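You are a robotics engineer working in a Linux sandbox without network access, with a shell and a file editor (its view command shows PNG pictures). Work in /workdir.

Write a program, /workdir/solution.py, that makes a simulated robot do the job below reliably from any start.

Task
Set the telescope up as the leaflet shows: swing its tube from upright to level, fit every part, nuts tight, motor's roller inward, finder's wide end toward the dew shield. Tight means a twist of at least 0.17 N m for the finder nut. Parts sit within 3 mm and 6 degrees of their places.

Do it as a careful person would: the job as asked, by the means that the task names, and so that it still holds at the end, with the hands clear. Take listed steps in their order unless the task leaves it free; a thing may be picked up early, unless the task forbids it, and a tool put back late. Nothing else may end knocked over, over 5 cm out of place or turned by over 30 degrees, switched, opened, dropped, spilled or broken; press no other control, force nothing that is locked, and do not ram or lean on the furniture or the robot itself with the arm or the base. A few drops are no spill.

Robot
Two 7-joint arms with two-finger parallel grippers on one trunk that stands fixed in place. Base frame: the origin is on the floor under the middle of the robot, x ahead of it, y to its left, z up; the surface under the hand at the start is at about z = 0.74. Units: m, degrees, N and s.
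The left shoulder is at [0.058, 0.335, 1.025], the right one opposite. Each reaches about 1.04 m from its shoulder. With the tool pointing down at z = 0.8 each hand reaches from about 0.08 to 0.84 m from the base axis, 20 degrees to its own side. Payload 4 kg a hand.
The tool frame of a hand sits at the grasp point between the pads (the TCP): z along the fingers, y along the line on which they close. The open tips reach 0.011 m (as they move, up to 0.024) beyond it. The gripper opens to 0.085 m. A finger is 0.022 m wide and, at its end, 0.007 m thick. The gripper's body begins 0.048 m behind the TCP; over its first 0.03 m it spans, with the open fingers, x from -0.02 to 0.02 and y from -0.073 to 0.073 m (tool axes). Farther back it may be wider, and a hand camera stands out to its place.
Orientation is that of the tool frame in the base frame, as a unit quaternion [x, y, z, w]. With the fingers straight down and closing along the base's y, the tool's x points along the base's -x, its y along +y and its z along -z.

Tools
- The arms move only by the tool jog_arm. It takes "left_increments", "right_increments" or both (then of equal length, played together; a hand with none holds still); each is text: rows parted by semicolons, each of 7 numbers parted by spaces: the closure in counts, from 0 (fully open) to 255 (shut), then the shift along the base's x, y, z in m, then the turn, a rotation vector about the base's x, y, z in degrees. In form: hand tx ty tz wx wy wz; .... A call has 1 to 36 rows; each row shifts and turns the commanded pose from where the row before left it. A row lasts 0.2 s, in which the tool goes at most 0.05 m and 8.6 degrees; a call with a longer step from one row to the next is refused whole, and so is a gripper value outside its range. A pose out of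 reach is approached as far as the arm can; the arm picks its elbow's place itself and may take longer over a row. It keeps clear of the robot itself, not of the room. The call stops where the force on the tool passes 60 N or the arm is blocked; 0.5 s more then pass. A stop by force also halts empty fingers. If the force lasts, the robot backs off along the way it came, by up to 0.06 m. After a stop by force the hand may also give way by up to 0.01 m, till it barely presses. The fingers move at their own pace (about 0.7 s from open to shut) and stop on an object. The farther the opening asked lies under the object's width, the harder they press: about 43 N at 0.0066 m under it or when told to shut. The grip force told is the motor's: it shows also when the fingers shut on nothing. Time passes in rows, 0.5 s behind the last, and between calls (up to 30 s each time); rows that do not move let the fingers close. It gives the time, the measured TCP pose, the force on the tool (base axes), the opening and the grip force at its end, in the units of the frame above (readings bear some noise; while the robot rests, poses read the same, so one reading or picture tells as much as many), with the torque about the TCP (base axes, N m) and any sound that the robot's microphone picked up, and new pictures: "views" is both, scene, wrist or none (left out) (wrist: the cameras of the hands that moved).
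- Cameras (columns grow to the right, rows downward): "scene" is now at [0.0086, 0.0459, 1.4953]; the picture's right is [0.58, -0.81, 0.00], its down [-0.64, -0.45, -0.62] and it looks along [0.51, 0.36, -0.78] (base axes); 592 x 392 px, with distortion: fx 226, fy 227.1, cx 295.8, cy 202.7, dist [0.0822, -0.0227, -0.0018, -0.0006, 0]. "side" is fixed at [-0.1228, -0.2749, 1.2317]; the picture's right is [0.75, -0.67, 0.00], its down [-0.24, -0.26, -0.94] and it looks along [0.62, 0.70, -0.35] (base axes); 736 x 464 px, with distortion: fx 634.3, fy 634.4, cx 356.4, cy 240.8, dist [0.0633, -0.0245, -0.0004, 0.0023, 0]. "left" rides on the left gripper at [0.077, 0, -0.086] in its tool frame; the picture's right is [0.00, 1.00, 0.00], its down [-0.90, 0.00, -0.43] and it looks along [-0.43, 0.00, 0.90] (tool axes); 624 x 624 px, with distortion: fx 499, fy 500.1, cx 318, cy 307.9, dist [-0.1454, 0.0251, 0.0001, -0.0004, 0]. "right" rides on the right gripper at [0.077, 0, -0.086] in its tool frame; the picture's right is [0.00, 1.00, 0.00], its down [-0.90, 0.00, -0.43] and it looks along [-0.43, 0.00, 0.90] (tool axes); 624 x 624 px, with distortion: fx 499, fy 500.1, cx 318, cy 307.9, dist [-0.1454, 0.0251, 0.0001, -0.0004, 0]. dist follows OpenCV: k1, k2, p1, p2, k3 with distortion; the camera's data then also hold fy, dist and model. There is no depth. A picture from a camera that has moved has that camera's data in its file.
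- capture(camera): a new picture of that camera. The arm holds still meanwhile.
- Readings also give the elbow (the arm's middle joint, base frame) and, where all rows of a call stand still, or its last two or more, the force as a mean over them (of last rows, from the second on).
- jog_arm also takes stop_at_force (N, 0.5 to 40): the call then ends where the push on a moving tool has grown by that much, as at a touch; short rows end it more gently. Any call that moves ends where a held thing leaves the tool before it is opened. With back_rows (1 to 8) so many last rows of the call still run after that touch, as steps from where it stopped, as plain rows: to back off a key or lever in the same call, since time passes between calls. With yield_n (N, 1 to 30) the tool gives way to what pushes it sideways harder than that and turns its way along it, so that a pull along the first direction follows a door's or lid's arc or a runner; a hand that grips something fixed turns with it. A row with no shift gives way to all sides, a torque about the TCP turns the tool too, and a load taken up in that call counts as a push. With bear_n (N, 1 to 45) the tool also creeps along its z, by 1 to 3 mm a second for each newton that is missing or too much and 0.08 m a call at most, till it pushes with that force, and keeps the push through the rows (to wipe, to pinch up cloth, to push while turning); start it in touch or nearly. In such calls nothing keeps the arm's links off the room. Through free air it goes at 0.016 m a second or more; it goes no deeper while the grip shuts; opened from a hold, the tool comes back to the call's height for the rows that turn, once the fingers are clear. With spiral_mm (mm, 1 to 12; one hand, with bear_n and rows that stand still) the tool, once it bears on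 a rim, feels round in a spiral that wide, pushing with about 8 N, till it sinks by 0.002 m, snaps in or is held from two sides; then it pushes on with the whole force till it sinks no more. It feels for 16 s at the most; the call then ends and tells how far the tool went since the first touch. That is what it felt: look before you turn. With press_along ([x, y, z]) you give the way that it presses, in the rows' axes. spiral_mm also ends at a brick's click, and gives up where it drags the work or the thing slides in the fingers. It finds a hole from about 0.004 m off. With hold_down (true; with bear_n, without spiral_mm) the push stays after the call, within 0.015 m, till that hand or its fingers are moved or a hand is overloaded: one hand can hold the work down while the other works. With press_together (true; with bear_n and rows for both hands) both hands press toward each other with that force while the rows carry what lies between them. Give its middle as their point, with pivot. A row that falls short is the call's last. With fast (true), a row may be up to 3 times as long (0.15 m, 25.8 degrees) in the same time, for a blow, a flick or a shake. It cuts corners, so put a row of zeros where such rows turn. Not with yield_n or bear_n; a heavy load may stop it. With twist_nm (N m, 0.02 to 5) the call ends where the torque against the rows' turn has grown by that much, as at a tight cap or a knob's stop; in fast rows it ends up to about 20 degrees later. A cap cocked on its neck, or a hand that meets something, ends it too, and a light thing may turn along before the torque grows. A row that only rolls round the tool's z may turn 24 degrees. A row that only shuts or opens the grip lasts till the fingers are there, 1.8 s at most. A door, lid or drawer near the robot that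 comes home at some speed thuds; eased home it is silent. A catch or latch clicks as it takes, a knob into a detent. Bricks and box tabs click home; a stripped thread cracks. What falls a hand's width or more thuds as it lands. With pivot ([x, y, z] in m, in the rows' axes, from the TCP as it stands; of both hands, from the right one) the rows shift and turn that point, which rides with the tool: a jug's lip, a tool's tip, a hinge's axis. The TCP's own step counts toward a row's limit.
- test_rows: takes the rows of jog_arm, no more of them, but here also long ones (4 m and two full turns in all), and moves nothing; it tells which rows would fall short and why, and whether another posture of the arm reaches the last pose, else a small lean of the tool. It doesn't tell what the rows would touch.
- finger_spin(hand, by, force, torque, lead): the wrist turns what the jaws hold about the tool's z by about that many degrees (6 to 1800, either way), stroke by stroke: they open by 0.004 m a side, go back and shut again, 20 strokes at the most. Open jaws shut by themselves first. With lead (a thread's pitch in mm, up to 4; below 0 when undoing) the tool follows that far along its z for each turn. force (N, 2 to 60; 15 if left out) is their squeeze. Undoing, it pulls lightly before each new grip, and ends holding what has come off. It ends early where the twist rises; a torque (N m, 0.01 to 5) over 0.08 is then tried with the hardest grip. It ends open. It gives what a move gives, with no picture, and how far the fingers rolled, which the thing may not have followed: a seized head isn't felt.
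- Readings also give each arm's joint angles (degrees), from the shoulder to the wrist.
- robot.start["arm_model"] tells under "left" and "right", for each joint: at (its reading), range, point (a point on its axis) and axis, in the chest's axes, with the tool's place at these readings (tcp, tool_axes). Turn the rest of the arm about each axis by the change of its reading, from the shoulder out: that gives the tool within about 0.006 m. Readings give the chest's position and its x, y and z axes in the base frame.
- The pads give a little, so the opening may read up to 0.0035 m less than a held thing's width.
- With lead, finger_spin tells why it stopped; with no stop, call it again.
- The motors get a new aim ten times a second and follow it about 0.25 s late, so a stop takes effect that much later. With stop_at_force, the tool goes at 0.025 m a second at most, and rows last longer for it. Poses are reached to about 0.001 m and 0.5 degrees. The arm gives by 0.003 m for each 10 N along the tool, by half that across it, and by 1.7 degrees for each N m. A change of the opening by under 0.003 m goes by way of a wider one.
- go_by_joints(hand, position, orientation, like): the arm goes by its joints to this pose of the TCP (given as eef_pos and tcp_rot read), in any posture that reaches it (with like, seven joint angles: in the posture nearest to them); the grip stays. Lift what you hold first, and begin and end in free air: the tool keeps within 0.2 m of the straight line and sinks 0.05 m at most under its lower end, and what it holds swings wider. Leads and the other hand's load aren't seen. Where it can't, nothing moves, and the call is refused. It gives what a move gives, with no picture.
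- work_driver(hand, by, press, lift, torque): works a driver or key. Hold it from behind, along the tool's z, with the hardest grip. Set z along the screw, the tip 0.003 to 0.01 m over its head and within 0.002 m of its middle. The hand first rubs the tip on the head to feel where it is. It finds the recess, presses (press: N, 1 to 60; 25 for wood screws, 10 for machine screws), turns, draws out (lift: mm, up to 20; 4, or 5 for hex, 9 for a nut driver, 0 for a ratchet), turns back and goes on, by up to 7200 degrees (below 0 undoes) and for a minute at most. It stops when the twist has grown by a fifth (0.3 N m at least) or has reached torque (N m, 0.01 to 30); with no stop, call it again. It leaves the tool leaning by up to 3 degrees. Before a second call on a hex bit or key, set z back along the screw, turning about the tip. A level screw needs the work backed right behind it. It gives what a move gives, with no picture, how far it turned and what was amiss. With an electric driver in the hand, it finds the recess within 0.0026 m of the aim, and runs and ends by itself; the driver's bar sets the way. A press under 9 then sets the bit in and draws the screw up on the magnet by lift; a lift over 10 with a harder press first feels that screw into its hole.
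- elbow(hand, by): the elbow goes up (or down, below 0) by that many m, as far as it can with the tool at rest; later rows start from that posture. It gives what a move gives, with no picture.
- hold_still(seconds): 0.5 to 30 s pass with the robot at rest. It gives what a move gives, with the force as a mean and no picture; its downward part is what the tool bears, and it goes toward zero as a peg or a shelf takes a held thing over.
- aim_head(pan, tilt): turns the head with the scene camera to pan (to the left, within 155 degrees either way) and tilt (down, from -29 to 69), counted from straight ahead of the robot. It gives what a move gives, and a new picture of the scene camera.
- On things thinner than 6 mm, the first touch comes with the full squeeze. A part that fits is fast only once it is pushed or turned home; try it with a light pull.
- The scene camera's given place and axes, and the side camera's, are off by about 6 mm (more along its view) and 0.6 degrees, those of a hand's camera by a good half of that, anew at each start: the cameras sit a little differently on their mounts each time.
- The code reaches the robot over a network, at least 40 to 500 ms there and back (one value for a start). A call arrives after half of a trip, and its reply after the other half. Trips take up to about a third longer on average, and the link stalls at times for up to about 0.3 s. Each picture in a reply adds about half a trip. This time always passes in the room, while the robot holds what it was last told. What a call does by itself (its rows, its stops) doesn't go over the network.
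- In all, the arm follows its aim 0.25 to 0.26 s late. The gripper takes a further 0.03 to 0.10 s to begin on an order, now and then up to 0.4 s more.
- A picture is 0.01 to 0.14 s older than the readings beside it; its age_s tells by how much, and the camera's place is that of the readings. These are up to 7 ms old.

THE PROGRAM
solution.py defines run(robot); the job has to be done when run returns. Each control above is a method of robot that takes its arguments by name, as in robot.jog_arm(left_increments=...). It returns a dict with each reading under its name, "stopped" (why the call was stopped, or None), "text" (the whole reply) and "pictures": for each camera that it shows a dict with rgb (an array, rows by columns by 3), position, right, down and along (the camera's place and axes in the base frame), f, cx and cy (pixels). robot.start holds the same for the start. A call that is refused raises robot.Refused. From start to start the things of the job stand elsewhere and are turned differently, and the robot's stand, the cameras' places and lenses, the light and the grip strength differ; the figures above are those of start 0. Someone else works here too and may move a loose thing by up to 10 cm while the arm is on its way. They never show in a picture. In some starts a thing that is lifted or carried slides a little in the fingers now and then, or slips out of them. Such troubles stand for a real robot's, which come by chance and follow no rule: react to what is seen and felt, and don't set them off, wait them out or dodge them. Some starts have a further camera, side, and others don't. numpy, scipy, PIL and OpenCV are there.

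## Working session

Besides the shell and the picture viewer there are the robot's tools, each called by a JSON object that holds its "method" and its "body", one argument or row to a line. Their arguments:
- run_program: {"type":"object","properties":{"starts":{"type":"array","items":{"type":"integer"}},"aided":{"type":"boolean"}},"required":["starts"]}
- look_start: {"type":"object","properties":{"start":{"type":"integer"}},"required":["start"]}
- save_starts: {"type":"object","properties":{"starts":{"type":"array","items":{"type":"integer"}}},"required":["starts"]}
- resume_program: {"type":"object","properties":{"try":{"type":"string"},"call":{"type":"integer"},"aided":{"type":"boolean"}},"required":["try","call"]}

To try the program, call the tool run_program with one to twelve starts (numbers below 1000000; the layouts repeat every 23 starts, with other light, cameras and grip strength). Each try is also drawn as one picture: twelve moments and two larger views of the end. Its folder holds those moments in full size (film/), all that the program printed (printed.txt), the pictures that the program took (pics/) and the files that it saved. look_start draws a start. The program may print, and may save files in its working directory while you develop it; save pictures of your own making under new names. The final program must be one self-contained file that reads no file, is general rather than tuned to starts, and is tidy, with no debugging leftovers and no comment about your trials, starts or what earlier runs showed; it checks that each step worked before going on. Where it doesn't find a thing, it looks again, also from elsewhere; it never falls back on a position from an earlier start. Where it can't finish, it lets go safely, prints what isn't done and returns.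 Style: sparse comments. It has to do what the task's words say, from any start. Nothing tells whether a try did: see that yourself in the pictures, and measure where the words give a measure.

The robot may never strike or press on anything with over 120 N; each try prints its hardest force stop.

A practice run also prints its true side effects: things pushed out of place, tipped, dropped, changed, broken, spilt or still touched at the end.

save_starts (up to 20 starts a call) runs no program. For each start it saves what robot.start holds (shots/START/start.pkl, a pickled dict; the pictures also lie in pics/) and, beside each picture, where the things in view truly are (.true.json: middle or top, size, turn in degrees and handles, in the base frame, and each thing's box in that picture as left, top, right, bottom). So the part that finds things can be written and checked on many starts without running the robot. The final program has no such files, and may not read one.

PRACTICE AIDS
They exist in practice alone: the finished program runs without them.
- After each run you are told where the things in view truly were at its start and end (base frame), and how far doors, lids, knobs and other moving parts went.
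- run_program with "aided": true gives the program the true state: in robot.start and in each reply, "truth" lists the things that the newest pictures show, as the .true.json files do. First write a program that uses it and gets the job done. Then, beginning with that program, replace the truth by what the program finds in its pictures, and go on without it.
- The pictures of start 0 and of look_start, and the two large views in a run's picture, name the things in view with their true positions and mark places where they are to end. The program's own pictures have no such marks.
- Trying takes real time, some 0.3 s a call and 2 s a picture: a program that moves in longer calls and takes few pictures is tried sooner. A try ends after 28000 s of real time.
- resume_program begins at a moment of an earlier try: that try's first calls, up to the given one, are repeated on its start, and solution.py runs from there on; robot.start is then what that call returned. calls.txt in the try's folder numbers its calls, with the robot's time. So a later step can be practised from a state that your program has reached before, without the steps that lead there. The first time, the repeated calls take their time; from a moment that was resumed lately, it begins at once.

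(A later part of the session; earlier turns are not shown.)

```bash
cd /workdir && ls && wc -l src/*.py && ls dev
```

```text
dev
pics
runs
shots
solution.py
src
start0
   246 src/a_geom.py
   112 src/b_model.py
   159 src/c_view.py
   175 src/e_arm.py
   169 src/f_scene.py
   120 src/g_plan.py
   211 src/h_find.py
    44 src/i_big.py
    90 src/k_robot.py
   183 src/m_ways.py
   157 src/n_seek.py
   193 src/p_hands.py
   172 src/r_job.py
  2031 total
base0.py
build.py
bundle.pkl
bundle.py
bundle2.pkl
cal.pkl
calib.py
ed.py
fake.py
feat.py
fit2.py
fit3.py
fit_parts.py
fit_stand.py
found_0.pkl
found_1.pkl
found_11.pkl
found_14.pkl
found_15.pkl
found_17.pkl
found_18.pkl
found_19.pkl
found_22.pkl
found_3.pkl
found_6.pkl
found_7.pkl
found_8.pkl
found_9.pkl
gmm.py
label.py
lay.py
lg.sh
lib.py
log.py
meas.py
mont.py
pix.pkl
run_aid.py
run_survey.py
run_x.py
stand.pkl
stand2.pkl
t_big.py
t_drop.py
t_find.py
t_maps.py
t_plan.py
t_seat.py
t_ways.py
tab.py
```

```bash
cd /workdir && cat src/p_hands.py src/r_job.py
```

```text
# ---------------------------------------------------------------- taking and putting

SHUT = 255


class Held:
    def __init__(self, part, pose, width, grip=None):
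        self.part, self.pose, self.width, self.grip, self.tries = part, pose, width, grip, 0


class Handler(Seeker):
    def go_before(self, way):
        """Goes with empty fingers to where the way begins."""
        if way.opening < self.arm.width:
            self.arm.set_grip(closure(way.opening))
        self.travel(way.before, way.joints)
        if self.arm.grip != closure(way.opening):
            self.arm.set_grip(closure(way.opening))

    def fetch(self, part):
        """Picks the part up with a grip that can seat it, or else with one that can lay it down handier."""
        onwards = onward_ways(self.kinematics, self.scene, part)
        choose = functools.partial(best_grip, self.kinematics, self.scene, part, part.pose, onwards)
        best = choose() or choose(-0.5 * MM)
        if best is None:
            part.lost = True
            raise Trouble(f'there is no way to grip the {part.name}')
        grip, way = best
        log('take', part.name, 'grip', grip.cost, 'way', way.cost, 'lean', lean_of(way.pose), 'q', np.degrees(way.joints))  #DEV
        in_part = inv(part.pose) @ way.pose
        self.go_before(way)
        self.close_in(part, in_part)
        self.grasp(part, grip)

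    def close_in(self, part, in_part):
        """Brings the open fingers round the part."""
        planned = part.pose
        part.lost = not self.confirm(part)
        if part.lost or not part.same_pose(planned, part.pose, 6 * MM, 12):
            raise Trouble(f'the {part.name} lies elsewhere now')
        planned, T = part.pose, part.pose @ in_part
        self.move([backed(T, BACK)])
        touched = self.feel([T], stop_at_force=5)
        if touched and np.linalg.norm(self.arm.tool[:3, 3] - T[:3, 3]) < 2.5 * MM:
            touched, T = None, self.arm.tool
        if touched or not self.confirm(part) or not part.same_pose(planned, part.pose, 5 * MM, 12):
            log('  not at the part', touched)  #DEV
            part.failed.append(T)
            part.lost = True
            self.move([backed(self.arm.aim, BACK)], pace=0.02)
            raise Trouble(f'the fingers did not get round the {part.name}')
        sideways = ((part.pose @ in_part)[:3, 3] - T[:3, 3]) * [1, 1, 0]
        if np.linalg.norm(sideways) > 0.7 * MM:
            self.feel([moved(T, sideways)], stop_at_force=5)

    def grasp(self, part, grip):
        arm, scene, width = self.arm, self.scene, grip.width
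        T, part.handled = arm.aim, True
        arm.set_grip(SHUT)
        log('  shut', arm.width * 1000, 'of', width * 1000, 'force', arm.force)  #DEV
        if -5 * MM < arm.width - width < 3 * MM:
            self.held = Held(part, inv(T) @ part.pose, arm.width, grip)
            in_seat = part.same_pose(part.pose, scene.seat(part), part.entry + 8 * MM, 20)
            away = -scene.way_in(part) if in_seat else Z
            if not self.feel([moved(arm.aim, (0.012 + in_seat * part.entry) * away)], stop_at_force=12):
                self.move([moved(arm.aim, (LIFT - 0.012) * Z)], pace=0.02)
                return self.study_hold(arm.view())
        part.failed.append(T)
        part.lost = True
        self.let_go(width + 0.016)
        raise Trouble(f'the {part.name} could not be lifted')

    def let_go(self, opening):
        if self.held:
            self.held.part.pose, self.held = self.arm.tool @ self.held.pose, None
        self.arm.set_grip(closure(opening))
        T = backed(self.arm.aim, BACK)
        self.move([backed(self.arm.aim, 0.03)], stop_at_force=8)
        self.move([T], pace=0.03)

    def study_hold(self, view):
        """Finds from the picture how the part sits in the fingers, where it may have slid."""
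        held, tool = self.held, view.tool
        shape, looks = held.part.shape, self.scene.looks([view], held.part)

        def seen(dx, dz, pitch, play):
            T = tool @ shift(dx, 0, dz) @ frame(turn(Y, pitch)) @ held.pose
            spread = [play * MM, 0.6 * MM, play * MM, 0.02, 0.04 * play, 0.02]
            return Sighting(looks, shape, refined([view], shape, T, spread, (12, 8, 5, 3, 2, 1.5), looks[0].things, tool[:3, :3]), 2)

        still = seen(0, 0, 0, 0.7)
        slid = max((seen(*start, 4) for start in ((0, 0, 0), (0, 7, 0), (0, -7, 0), (7, 0, 0), (-7, 0, 0), (0, 4, 16), (0, 4, -16))),
                   key=lambda s: s.score)
        found = slid if slid.score > still.score + 0.1 else still
        log('  hold', mmdeg(difference(inv(tool) @ found.pose, held.pose)), 'still', still.paint, still.edges, 'slid', slid.paint, slid.edges, 'SLID' * (found is slid))  #DEV
        held.pose = inv(tool) @ found.pose

    def bring(self, way):
        """Carries the held part to where the way begins and looks at it; False if it has slid too far for this way."""
        planned = self.held.pose
        self.travel(way.before, way.joints)
        view = self.arm.view()
        self.study_hold(view)
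        return close(planned, self.held.pose, 3 * MM, 4) and view

    def set_down(self):
        """Lays the held part on a free spot, upright if the grip allows."""
        part = self.held.part
        for _ in range(4):
            way = way_to_set_down(self.kinematics, self.scene, part, self.held.pose, self.held.width + MM)
            if way is None:
                break
            goal = way.pose @ self.held.pose
            log('set down', part.name, goal[:3, 3] * 1000, angle_between(goal[:3, 2], Z), 'lean', lean_of(way.pose)); dump(f'S{self.arm.reading["time_s"]:.0f}')  #DEV
            if self.bring(way):
                T = goal @ inv(self.held.pose)
                self.move([moved(T, 0.015 * Z)], pace=0.02)
                self.feel([moved(T, -6 * MM * Z)], pace=0.003, stop_at_force=3.5)
                self.let_go(way.opening)
                part.lost = not self.confirm(part)
                return
        raise Trouble(f'there is no place to set the {part.name} down')

    def steer(self, T):
        """Takes out what the tool falls short of T, as far as small steps do."""
        for _ in range(2):
            error = T[:3, 3] - self.arm.tool[:3, 3]
            log('  steer', error * 1000, level=2)  #DEV
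            if np.linalg.norm(error) < 0.7 * MM:
                break
            self.feel([moved(self.arm.aim, 0.7 * error)], stop_at_force=5)

    def put_in(self):
        """Seats the held part and lets go of it; False if that does not work with this grip."""
        part, scene, stand_checked, pushes = self.held.part, self.scene, False, 0
        for _ in range(7):
            way = way_to_seat(self.kinematics, scene, part, self.held.pose, self.held.width + MM, -MM)
            if way is None or pushes == 3:
                break
            own = inv(scene.seat(part)) @ way.pose @ self.held.pose
            before = lambda gap: moved(scene.seat(part) @ own @ inv(self.held.pose), -scene.way_in(part) * gap)
            view = self.bring(way)
            if not view:
                continue
            if not self.study_stand([view]) and not stand_checked:
                self.check_stand()
                stand_checked = True
                continue
            self.move([before(part.entry + 0.012)], pace=0.02)
            views = [view, self.arm.view()]
            self.study_hold(views[1])
            self.study_stand(views)
            self.feel([before(part.entry + 0.003)], stop_at_force=5)
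            self.steer(before(part.entry + 0.003))
            pushes += 1
            if self.push_in(lambda: before(part.rise), pushes):
                self.let_go(way.opening)
                return True
            self.feel([moved(self.arm.aim, -scene.way_in(part) * (part.entry + 0.02))], stop_at_force=12)
        return False

    def push_in(self, goal, round_number):
        """Pushes the held part home, feeling round for the opening where it catches; whether it got there."""
        arm, part = self.arm, self.held.part
        inward, start = self.scene.way_in(part), arm.aim
        lacking = lambda: (goal()[:3, 3] - arm.tool[:3, 3]) @ inward

        def push(force):
            self.feel([moved(arm.aim, inward * (lacking() + 6 * MM))], pace=0.003, stop_at_force=force)
            log('  push', force, 'lacking', lacking() * 1000, 'force', arm.force, 'off', mmdeg(difference(arm.tool, goal())))  #DEV
            return lacking() < 2.3 * MM

        # More than about 5 N on its rear end swings the tube back.
        gentle = part.on_tube and part.seat[1, 3] > 0.1
        if push(3.5) or push(4.5 if gentle else 7):
            return True
        self.study_hold(arm.view())
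        if lacking() < 2.3 * MM:
            return True
        if not gentle:
            arm.call('jog_arm', left_increments=';'.join([f'{SHUT} 0 0 0 0 0 0'] * 4), bear_n=6, spiral_mm=1.5 + 1.5 * round_number,
                     press_along=inward.tolist())
            log('  spiral: lacking', lacking() * 1000, 'force', arm.force, said(arm)[60:])  #DEV
            self.check_load()
            return push(4.5)
        for T in turns_about(inward, 3 + 3 * round_number):
            self.feel([moved(arm.aim, -inward * (part.entry + 3 * MM - lacking())), moved(start, T[:3, :3] @ X * 1.3 * MM * round_number)],
                      stop_at_force=8)
            if push(4.5):
                return True
        return False


# ---------------------------------------------------------------- the job

LEVEL = 88.5
INSPECTION = [((20, -70, 150), 0.33, (-0.7, -0.5, 1)), ((20, 70, 150), 0.33, (-0.7, 0.5, 1))]


def insist(step, tries, complaint):
    """Repeats the step until it reports that it worked."""
    for _ in range(tries):
        try:
            if step():
                return
        except Lost:
            raise
        except Trouble as trouble:
            log('TROUBLE', trouble); dump(f'T{JOB[0].arm.reading["time_s"]:.0f}')  #DEV
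            print(f'Trying again: {trouble}.')
    raise Trouble(complaint)


class Job(Handler):
    def swing_tube(self):
        """Swings the tube to level; whether pictures show it so."""
        try:
            self.turn_tube() if self.scene.swing < 75 else self.press_tube()
        finally:
            self.check_stand()
        return self.scene.swing > LEVEL

    def turn_tube(self):
        scene, arm = self.scene, self.arm
        way = way_to_swing(self.kinematics, scene)
        if way is None:
            raise Trouble('the tube is out of reach')
        in_tube = inv(scene.tube) @ way.pose
        log('swing', way.cost, in_tube[:3, 2], in_tube[:3, 1])  #DEV
        self.go_before(way)
        if not self.study_stand([arm.view()]):
            self.check_stand()
            self.go_before(way_to_swing(self.kinematics, scene) or way)
        self.move([backed(scene.tube @ in_tube, 0.06)])
        self.move([scene.tube @ in_tube], stop_at_force=6)
        arm.set_grip(SHUT)
        log('  shut', arm.width * 1000, arm.force)  #DEV
        for swing in [*np.arange(scene.swing + 10, 84, 10), 88, 93] if abs(arm.width - CELL_WIDTH) < 5 * MM else ():
            stopped = arm.follow([tube_pose(scene.stand, (swing + scene.swing) / 2) @ in_tube, tube_pose(scene.stand, swing) @ in_tube],
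                                 rest=2, stop_at_force=12)
            turned = (inv(scene.stand) @ arm.tool @ inv(in_tube))[:3, 1]
            scene.move_stand(scene.stand, min(90, 90 + np.degrees(np.arctan2(turned[2], turned[1]))))
            if stopped:
                break
        self.let_go(way.opening)

    def press_tube(self):
        """Presses the tube's front end down to its stop."""
        way = way_to_press(self.kinematics, self.scene)
        if way is None:
            raise Trouble('the tube is out of reach')
        log('press', self.scene.swing)  #DEV
        self.go_before(way)
        self.feel([way.pose], pace=0.004, stop_at_force=10)
        self.scene.move_stand(self.scene.stand, 90)
        self.move([way.before], pace=0.02)

    def fit_part(self, part):
        """Brings the part toward its seat from wherever it is; whether pictures show it there."""
        scene = self.scene
        try:
            if not self.held:
                if part.lost or part.pose is None:
                    self.seek(part)
                    if part.same_pose(part.pose, scene.seat(part), 5 * MM, 12) and self.is_seated(part, part.rise):
                        return True
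                self.fetch(part)
            self.held.tries += 1
            if self.held.tries > 2 or not self.put_in():
                self.held.grip.cost += 0.7
                self.set_down()
                return False
        except Dropped:
            if np.linalg.norm(self.arm.tool[:3, 3] - scene.seat(part)[:3, 3]) > 0.13:
                raise
        return self.is_seated(part, part.rise)

    def tighten(self, nut):
        """Runs the nut down its stud until the fingers slip on it; whether pictures show it down."""
        arm, scene = self.arm, self.scene
        way = way_to_spin(self.kinematics, scene, nut)
        if way is None:
            raise Trouble('a finder nut is out of reach')
        self.go_before(way)
        T = backed(way.pose, (scene.seat(nut)[:3, 3] - nut.pose[:3, 3]) @ scene.way_in(nut))
        self.feel([T], stop_at_force=5)
        self.steer(T)
        if nut.spun:
            arm.call('finger_spin', hand='left', by=-400, lead=-PITCH, force=40)
        rolled, tight, nut.spun = 0, None, True
        while not tight and rolled < 3600:
            tight = arm.call('finger_spin', hand='left', by=1800, lead=PITCH, force=25, torque=TWIST)
            rolled += max(100, float(arm.reading.get('fingers rolled', 0)))
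            log('  spin', mmdeg(difference(arm.tool, way.pose))[:3], said(arm))  #DEV
        arm.call('finger_spin', hand='left', by=150, lead=PITCH, force=60, torque=TWIST)
        log('  last spin', mmdeg(difference(arm.tool, way.pose))[:3], said(arm))  #DEV
        self.let_go(way.opening)
        return self.is_seated(nut, 0, 1.6 * MM)

    def inspect(self):
        """Looks the telescope over; parts that are not in their seats are no longer taken as fitted."""
        scene, views = self.scene, self.look_round(INSPECTION + CLOSE_UPS)
        if not self.study_stand(views, 5):
            self.check_stand()
        upper = None
        for part in reversed(scene.parts):
            if part.shape is BRACKET or part.shape is BARLOW and upper.fitted:
                continue
            looks = nearest_looks(scene.looks(views, part), apply(part.pose, part.shape.points).max(0) * Z + part.middle * [1, 1, 0], 0.004)
            found = looks and Sighting(looks, part.shape, part.pose, 3)
            log('inspect', part.name, len(looks), *((found.paint, found.edges) if found else ()))  #DEV
            part.fitted, upper = bool(found and found.plausible) or self.is_seated(part), part

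    def assemble(self):
        scene = self.scene
        for _ in range(3):
            for part in scene.parts:
                if (part.on_tube or part.shape is MOTOR) and scene.swing < LEVEL:
                    insist(self.swing_tube, 5, 'the tube is not level')
                if not part.fitted:
                    insist(lambda: self.fit_part(part), 16, f'the {part.name} would not go into its place')
                    if part.shape is NUT:
                        insist(lambda: self.tighten(part), 4, 'a finder nut is not tight')
                    part.fitted = True
                    log(part.name, 'fitted', level=1)  #DEV
            self.inspect()
            if not self.undone():
                return

    def undone(self):
        return ['tube to level'] * int(self.scene.swing < LEVEL) + [part.name for part in self.scene.parts if not part.fitted]

    def empty_hand(self):
        try:
            self.set_down()
        except Trouble:
            if self.held:
                self.feel([moved(self.arm.aim, -0.4 * Z)], stop_at_force=4)
                self.let_go(self.held.width + 0.010)

    def stand_clear(self):
        """Empties the hand and takes it away from the telescope."""
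        try:
            if self.held:
                self.empty_hand()
            if self.scene.stand is not None:
                self.look_round([((-120, 0, 0), 0.58, (-0.3, 0, 1))])
        except Trouble as trouble:
            print(f'Could not move clear: {trouble}.')


def run(robot):
    job = Job(robot)
    CLOCK[0] = job.arm; JOB[0] = job  #DEV
    try:
        job.make_room()
        job.survey()
        job.assemble()
    except Exception as trouble:
        import traceback; log('STOPPED', traceback.format_exc(), level=0 if not isinstance(trouble, Trouble) else 1); dump('END')  #DEV
        print(f'Stopped: {trouble}.')
    job.stand_clear()
    print('Not done: ' + ', '.join(job.undone()) + '.' if job.undone() else 'The telescope is set up.')
```

```bash
cd /workdir && cat src/m_ways.py src/n_seek.py
```

```text
# ---------------------------------------------------------------- ways to take and to put a part

BACK, LIFT, HOVER = 0.085, 0.06, 0.03


class Way:
    """A way for the tool to a pose: from the pose `before`, which it reaches in the posture `joints`."""

    def __init__(self, cost, pose, before, joints, opening):
        self.cost, self.pose, self.before, self.joints, self.opening = cost, pose, before, joints, opening


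def backed(T, distance):
    return moved(T, -distance * T[:3, 2])


def lean_of(T):
    return angle_between(T[:3, 2], -Z)


def cheapest(ways):
    return min(filter(None, ways), key=lambda way: way.cost, default=None)


def passage(kinematics, poses, obstacles, body):
    """(strain, first posture) of the easiest way to pass through the poses, or None."""
    for first in kinematics.postures(poses[0])[:3]:
        Q = [first]
        for T in poses[1:]:
            Q.append(kinematics.near(T, Q[-1]))
            if Q[-1] is None:
                break
        else:
            if all(body.link_gap(q, obstacles) > 0.02 for q in Q[::2]):
                return kinematics.strain(np.array(Q)).max(), first
    return None


def least_gap(stops, obstacles, needed):
    gap = 8 * MM
    for body, T in stops:
        gap = body.gap(T, obstacles, cap=gap)
        if gap < needed:
            break
    return gap


def way_to_take(kinematics, scene, part, pose, T, width, needed):
    """The way to the tool pose T with the fingers round the part at its pose, or None."""
    if lean_of(T) > 74 or abs(T[2, 1]) > 0.72:
        return None
    obstacles, shut = scene.obstacles(part), Body(kinematics, width)
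    for spare, cost in ((0.024, 0), (0.012, 0.5)):
        opening = min(width + spare, 0.085)
        body = Body(kinematics, opening)
        stops = [(shut, T), (body, T), (body, backed(T, 0.025)), (body, backed(T, 0.055)), (body, backed(T, BACK)),
                 (shut, moved(T, LIFT * Z))]
        gap = least_gap(stops, obstacles, needed)
        if gap > needed and least_gap(stops[1:3], [(part.shape, pose)], 2 * MM) > 2 * MM:
            found = passage(kinematics, [backed(T, BACK), T, moved(T, LIFT * Z)], obstacles, body)
            cost += (lean_of(T) / 40) ** 2 + 2 * abs(T[2, 1]) + 1 - gap / (8 * MM)
            cost += 1.5 * sum(close(T, failed, 0.02, 25) for failed in part.failed)
            return found and Way(cost + found[0], T, backed(T, BACK), found[1], opening)
    return None


def way_to_put(kinematics, scene, part, goal, hold, width, way, entry, needed=1.5 * MM):
    """The way to bring the part, held at `hold` in the tool, along `way` to the goal and to leave it; or None."""
    T = goal @ inv(hold)
    if lean_of(T) > 64:
        return None
    obstacles, before = scene.obstacles(part), moved(T, -way * (entry + HOVER))
    shut, body = Body(kinematics, width), Body(kinematics, width + 0.010)
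    stops = [(shut, T), (body, T), (shut, moved(T, -way * entry)), (body, backed(T, 0.03)), (body, backed(T, BACK)),
             (Body(kinematics, width, (part.shape, hold)), before)]
    gap = least_gap(stops, obstacles, needed)
    found = gap > needed and passage(kinematics, [before, T, backed(T, BACK)], obstacles, body)
    return found and Way(found[0] + 1 - gap / (8 * MM), T, before, found[1], width + 0.010) or None


def way_to_seat(kinematics, scene, part, hold, width, needed=1.5 * MM):
    seat, way = scene.seat(part), scene.way_in(part)
    return cheapest(way_to_put(kinematics, scene, part, seat @ T, hold, width, way, part.entry, needed) for T in part.turns)


def free_spots(scene, part, near, count):
    """Level places on the board or the table with room round them, the best first."""
    P = apply(scene.ground, level_grid((-170, 200), (-480, 480), 0)[::4, ::4].reshape(-1, 3))
    P[:, 2] = scene.floor(P)
    room = np.full(len(P), 0.11 + part.shape.reach)
    for shape, T in scene.things(part) + [(CRADLES, scene.ground)]:
        room = np.minimum(room, cKDTree(apply(T, shape.points)[:, :2]).query(P[:, :2])[0])
    cost, spots = np.linalg.norm(P - near, axis=1) - 4 * room, []
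    for i in np.argsort(cost):
        if (len(spots) < count and room[i] > part.shape.reach + 0.025 and P[i, 2] < scene.ground[2, 3] + MM
                and scene.slope_near(P[i], part.shape.reach + 0.012) is None
                and all(np.linalg.norm(P[i] - spot) > 0.07 for spot in spots)):
            spots.append(P[i])
    return spots


def ways_to_rest(kinematics, scene, part, hold, width, rest, needed=1.5 * MM):
    """The ways to set the held part down on free spots in this rest, the best first."""
    tool = lambda R: rest @ R @ hold[:3, :3].T
    own = max((T[:3, :3] for T in part.turns), key=lambda R: -tool(R)[2, 2] - abs(tool(R)[2, 1]))
    # The part may have to be let go a little above the table, where the finger tips reach lower than it.
    lowest = lambda P: (P @ tool(own)[2]).min()
    drop = max(0, lowest(apply(hold, part.shape.points)) + 2.5 * MM - lowest(hand_shape(width + 0.010).points))
    for spot in free_spots(scene, part, part.middle, 4) if lean_of(tool(own)) < 64 and drop < 9 * MM else ():
        goals = [moved(scene.laid(part.shape, T[:3, :3] @ rest @ own, spot), drop * Z) for T in turns_about(Z, 8)]
        ways = [way_to_put(kinematics, scene, part, goal, hold, width, -Z, 0, needed) for goal in goals]
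        yield from sorted(filter(None, ways), key=lambda way: way.cost)


def onward_ways(kinematics, scene, part):
    """For the seat and then for each of the part's rests, a function from a grip to the way there."""
    to_seat = lambda grip: way_to_seat(kinematics, scene, part, inv(grip.pose), grip.width)
    to_rest = lambda rest, grip: next(ways_to_rest(kinematics, scene, part, inv(grip.pose), grip.width, rest), None)
    return [functools.lru_cache(None)(f) for f in [to_seat] + [functools.partial(to_rest, rest) for rest in part.rests]]


def best_grip(kinematics, scene, part, pose, onwards, needed=1.5 * MM):
    """(grip, way to take the part at the pose) that costs least with the first of the onward ways that any grip allows."""
    take = functools.lru_cache(None)(lambda grip: cheapest(
        way_to_take(kinematics, scene, part, pose, pose @ T @ grip.pose, grip.width, needed) for T in part.turns))
    for onward in onwards:
        best, least = None, np.inf
        for grip in sorted(part.grips, key=lambda grip: grip.cost):
            if grip.cost + 0.25 < least and take(grip) and grip.cost + take(grip).cost < least and onward(grip):
                if grip.cost + take(grip).cost + onward(grip).cost < least:
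                    best, least = (grip, take(grip)), grip.cost + take(grip).cost + onward(grip).cost
        if best:
            return best
    return None


def way_to_set_down(kinematics, scene, part, hold, width):
    """The way to set the held part down in its best rest, so that it can be taken on to a better one or to its seat."""
    onwards, first = onward_ways(kinematics, scene, part), None
    for rank, rest in enumerate(part.rests):
        for way in itertools.islice(ways_to_rest(kinematics, scene, part, hold, width, rest, -MM), 10):
            if best_grip(kinematics, scene, part, way.pose @ hold, onwards[:rank + 1]):
                return way
            first = first or way
    return first or way_to_put(kinematics, scene, part, part.pose, hold, width, -Z, 0, -MM)


def way_to_swing(kinematics, scene):
    """The way to grip the tube's front end from which the hand can follow it down to level."""
    width, ways = CELL_WIDTH, []
    obstacles = [thing for thing in scene.obstacles() if thing[0] is not TUBE]
    shut, body = Body(kinematics, width), Body(kinematics, width + 0.024)
    tubes = [tube_pose(scene.stand, swing) for swing in np.linspace(scene.swing, 90, 7)]
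    for roll, pitch in itertools.product(range(0, 360, 15), (-75, -60, -45, -30, 30, 45, 60, 75)):
        across = turn(Y, roll) @ X
        grip = Grip((0, -142, 0), across, turn(across, pitch) @ Y, width / MM, 0).pose
        arc = [tube @ grip for tube in tubes]
        poses = [backed(arc[0], 0.06)] + arc + [backed(arc[-1], 0.06)]
        if max(map(lean_of, arc)) < 85 and body.gap(grip, [(TUBE, np.eye(4))]) > 3 * MM and shut.gap(grip, [(TUBE, np.eye(4))]) > -2 * MM:
            found = passage(kinematics, poses, obstacles, body)
            if found and least_gap([(body, T) for T in poses], obstacles, 7 * MM) > 7 * MM:
                ways.append(Way(found[0] + (max(map(lean_of, arc)) / 60) ** 2, arc[0], poses[0], found[1], width + 0.024))
    return cheapest(ways)


def way_to_press(kinematics, scene):
    """The way for the shut fingers down through the top of the tube's front end to where it is when level."""
    body, obstacles, ways = Body(kinematics, 0), scene.obstacles(), []
    for T in turns_about(Z, 8):
        tips = T @ Grip((0, 0, 0), Y, -Z, 0, past=0).pose
        before, pose = scene.tube @ shift(0, -145, 50) @ tips, tube_pose(scene.stand, 90) @ shift(0, -145, 17) @ tips
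        found = body.gap(before, obstacles) > 0.01 and passage(kinematics, [before, pose], obstacles, body)
        ways.append(found and Way(found[0], pose, before, found[1], 0))
    return cheapest(ways)


def way_to_spin(kinematics, scene, nut):
    """The way to hold the nut on its stud with the tool's z along the stud."""
    hold = inv(Grip((0, 0, 13), Y, -Z, 25).pose)
    return cheapest(way_to_put(kinematics, scene, nut, scene.seat(nut) @ T, hold, 25 * MM, scene.way_in(nut), nut.entry)
                    for T in turns_about(Z, 4))


# ---------------------------------------------------------------- keeping track of things

TABLE = 0.74
OVERVIEWS = ((0.52, 0.48), (0.52, 0.22), (0.5, 0.74), (0.5, -0.02))
# What to look at: a point in the stand's frame in mm, the distance, and the direction to the camera.
TILES = [((x, y, 0), 0.45, Z) for x, y in ((-110, -340), (130, -330), (130, -100), (130, 100), (130, 360), (-110, 330),
                                           (-110, 110), (-110, -110))]
SIDES = [((-30, -50, 50), 0.33, (-0.4, -0.6, 1)), ((-20, 50, 90), 0.33, (-0.45, 0.7, 1))]
CLOSE_UPS = [((-48, 110, 20), 0.22, (-0.6, 0.7, 1)), ((-48, -90, 30), 0.22, (-0.2, -0.7, 1))]
NOOKS = [((40, -110, 20), 0.3, (0, -0.9, 1)), ((40, 110, 20), 0.3, (0, 0.9, 1)), ((-30, 0, 20), 0.3, (-0.8, 0, 1)),
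         ((130, 30, 0), 0.35, (0.3, -0.6, 1)), ((300, -100, 0), 0.45, Z), ((280, -400, 0), 0.45, Z), ((0, -520, 0), 0.45, Z),
         ((0, 480, 0), 0.45, Z)]


class Seeker(Mover):
    def blockers(self):
        """What may hide the stand."""
        part = self.held and self.held.part
        things = [thing for thing in self.scene.things(part) if thing[0] not in (STAND, TUBE)]
        return things + [(part.shape, self.arm.tool @ self.held.pose)] if part else things

    def look_round(self, places, without=None):
        stand = self.scene.stand
        views = [self.look_at(apply(stand, np.array(point) * MM), distance, stand[:3, :3] @ unit(toward), without)
                 for point, distance, toward in places]
        return [view for view in views if view]

    def locate_stand(self):
        """Looks over the table until the stand shows; returns the pictures of it."""
        scene = self.scene
        for spot in OVERVIEWS:
            view = self.look_at(np.array([*spot, TABLE]), 0.6, unit([-0.35, -0.05, 1]))
            support, stand = find_stand(view, TABLE + BOARD_TOP * MM, scene.swing) if view else (0, None)
            log('stand found', support, stand)  #DEV
            if support > 0.5:
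                scene.move_stand(stand, scene.swing)
                return [view] + self.look_round(SIDES)
        raise Trouble('the stand was not found')

    def calibrate(self, views):
        """Fits the stand and the camera's mount together."""
        scene, spread = self.scene, [0.01, 0.01, 0.005, 0.05, 2] + [0.004] * 3 + [0.008] * 3
        stand, swing, mount = fit_stand(views, scene.stand, scene.swing, spread, (8, 5, 3, 2, 1.3, 1), self.blockers())
        self.arm.mount.pose = self.arm.mount.pose @ mount
        scene.move_stand(stand, swing)
        scene.ground = stand
        log('calibrated', stand[:3, 3] * 1000, swing, mmdeg(difference(self.arm.mount.pose, np.eye(4))))  #DEV

    def survey(self):
        """Finds the stand, the leaflet and the parts."""
        scene = self.scene
        views = self.locate_stand() + self.look_round(TILES)
        self.calibrate(views)
        scene.leaflet = find_leaflet(scene.looks(views, table_only=True), scene.ground)
        unsure = []
        for part in sorted(scene.parts, key=lambda part: PLAINNESS.index(part.paint) - part.shape.reach * (part.shape is not FINDER)):
            found = sighting(scene, part, scene.looks(views, table_only=True))
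            part.pose = found and found.pose
            log('found', part.name, *((part.middle * 1000, angle_between(part.pose[:3, 2], Z), found.paint, found.edges) if found else ()))  #DEV
            if not found or found.score < 1.75 or part.pose[2, 2] < 0.997 or part.shape is MOTOR:
                unsure.append(part)
        self.calibrate(views + self.look_round(CLOSE_UPS))
        for part in unsure:
            if part.pose is None or not self.examine(part, []):
                self.seek(part)

    def study_stand(self, views, swing_spread=1):
        """Takes in small moves of the stand and the tube; False if the pictures do not show them there."""
        scene, blockers = self.scene, self.blockers()
        sigmas = (14, 9, 6, 4, 3, 2, 1.5) if swing_spread > 1 else (4, 3, 2, 1.5)
        stand, swing, _ = fit_stand(views, scene.stand, scene.swing, [2 * MM, 2 * MM, 1e-6, 0.005, swing_spread] + [1e-6] * 6,
                                    sigmas, blockers)
        log('  stand', mmdeg(difference(stand, scene.stand))[[0, 1, 5]], 'swing', swing, 'support', stand_support(views, stand, swing, blockers, 2))  #DEV
        if stand_support(views, stand, swing, blockers, 2) < 0.48:
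            return False
        change = difference(stand, scene.stand)
        size = np.linalg.norm(change[:3]) + 0.1 * abs(change[5])
        if abs(swing - scene.swing) < 1 or swing > 89:
            swing = 90 if swing > 89 else scene.swing
        scene.move_stand(nudged(scene.stand, change * size ** 2 / (size ** 2 + (0.7 * MM) ** 2)), swing)
        return True

    def check_stand(self):
        """Looks at the stand afresh, and for it if it is gone."""
        views = self.look_round(SIDES)
        if not self.study_stand(views, 5) and not self.study_stand(self.locate_stand(), 5):
            raise Trouble('the stand does not look as it should')
        self.study_stand(views)

    def close_ups(self, part, distance=0.25):
        middle = part.middle
        side = unit(np.cross(middle - self.kinematics.shoulder, Z))
        views = [self.look_at(middle, distance, unit(Z + 0.55 * s * side), part) for s in (1, -1)]
        return [view for view in views if view]

    def examine(self, part, views):
        """Looks at the part from near by, adding to the views; False if it is not there after all."""
        near = self.close_ups(part)
        views += near
        found = sighting(self.scene, part, self.scene.looks(near or views, part), part.middle, 0.06, True)
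        log('examine', part.name, len(near), *((mmdeg(difference(found.pose, part.pose)), angle_between(found.pose[:3, 2], Z), found.paint, found.edges) if found else ()))  #DEV
        if found:
            part.pose = found.pose
        return bool(found)

    def seek(self, part):
        """Looks for the part, first round where it was last and then all over the table."""
        scene, places, views = self.scene, TILES + NOOKS, []
        if part.pose is not None:
            last = apply(inv(scene.stand), part.middle) / MM * [1, 1, 0]
            places = [(last, 0.4, Z)] + sorted(places, key=lambda place: np.linalg.norm(place[0] - last))
        for place in places + SIDES:
            views += self.look_round([place], part)
            found = sighting(scene, part, scene.looks(views, part, table_only=True))
            log('seek', part.name, np.array(place[0]), *((apply(found.pose, part.shape.middle) * 1000, found.paint, found.edges) if found else ()))  #DEV
            if found:
                part.pose = found.pose
                if self.examine(part, views):
                    part.lost = False
                    return
        part.pose = None
        raise Lost(f'the {part.name} was not found')

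    def confirm(self, part):
        """Corrects the part's pose by a new picture; False if that does not show it there."""
        looks = self.scene.looks([self.arm.view()], part)
        starts = part.pose, best_matches(looks, part.shape, [part.pose], 3 * MM)[0][2]
        spread, sigmas = [4 * MM, 4 * MM, 0.5 * MM, 0.02, 0.02, 0.12], (12, 8, 5, 3, 2, 1.5)
        found = [Sighting(looks, part.shape, refined([looks[0].view], part.shape, T, spread, sigmas, looks[0].things), 2)
                 for T in starts]
        found = found[int(found[1].score > found[0].score + 0.1)]
        log('  confirm', mmdeg(difference(found.pose, part.pose)), found.paint, found.edges)  #DEV
        if found.plausible:
            part.pose = found.pose
        return found.plausible and not (part.shape is BATTERY and label_shows(looks, part.pose) < 0)

    def is_seated(self, part, rise=0.0, tolerance=2.8 * MM):
        """Whether pictures show the part this far short of its seat; if not, it is noted where it is, or as lost."""
        scene, views = self.scene, [self.arm.view()]
        inward, goal = scene.way_in(part), moved(scene.seat(part), -rise * scene.way_in(part))
        for shorts in ((0,), (0, 5 * MM, 11 * MM, 20 * MM)):
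            looks = scene.looks(views, part)
            starts = [moved(goal, -short * inward) for short in shorts] + [part.pose] * (len(shorts) > 1)
            spread = [3 * MM] * 3 + [0.1 if len(shorts) > 1 else 0.04] * 3
            found = max((Sighting(looks, part.shape, refined(views, part.shape, T, spread, (8, 5, 3, 2, 1.5), looks[0].things), 2)
                         for T in starts), key=lambda s: s.score)
            log('  seated?', part.name, (apply(found.pose, part.shape.middle) - apply(goal, part.shape.middle)) * 1000, angle_between(found.pose[:3, 2], goal[:3, 2]), found.paint, found.edges)  #DEV
            if found.plausible and part.sits_at(found.pose, goal, tolerance):
                part.pose = goal
                return True
            if len(shorts) == 1:
                views += self.close_ups(part)
                self.study_stand(views)
        part.pose, part.lost = (found.pose, False) if found.plausible else (part.pose, True)
        return False
```

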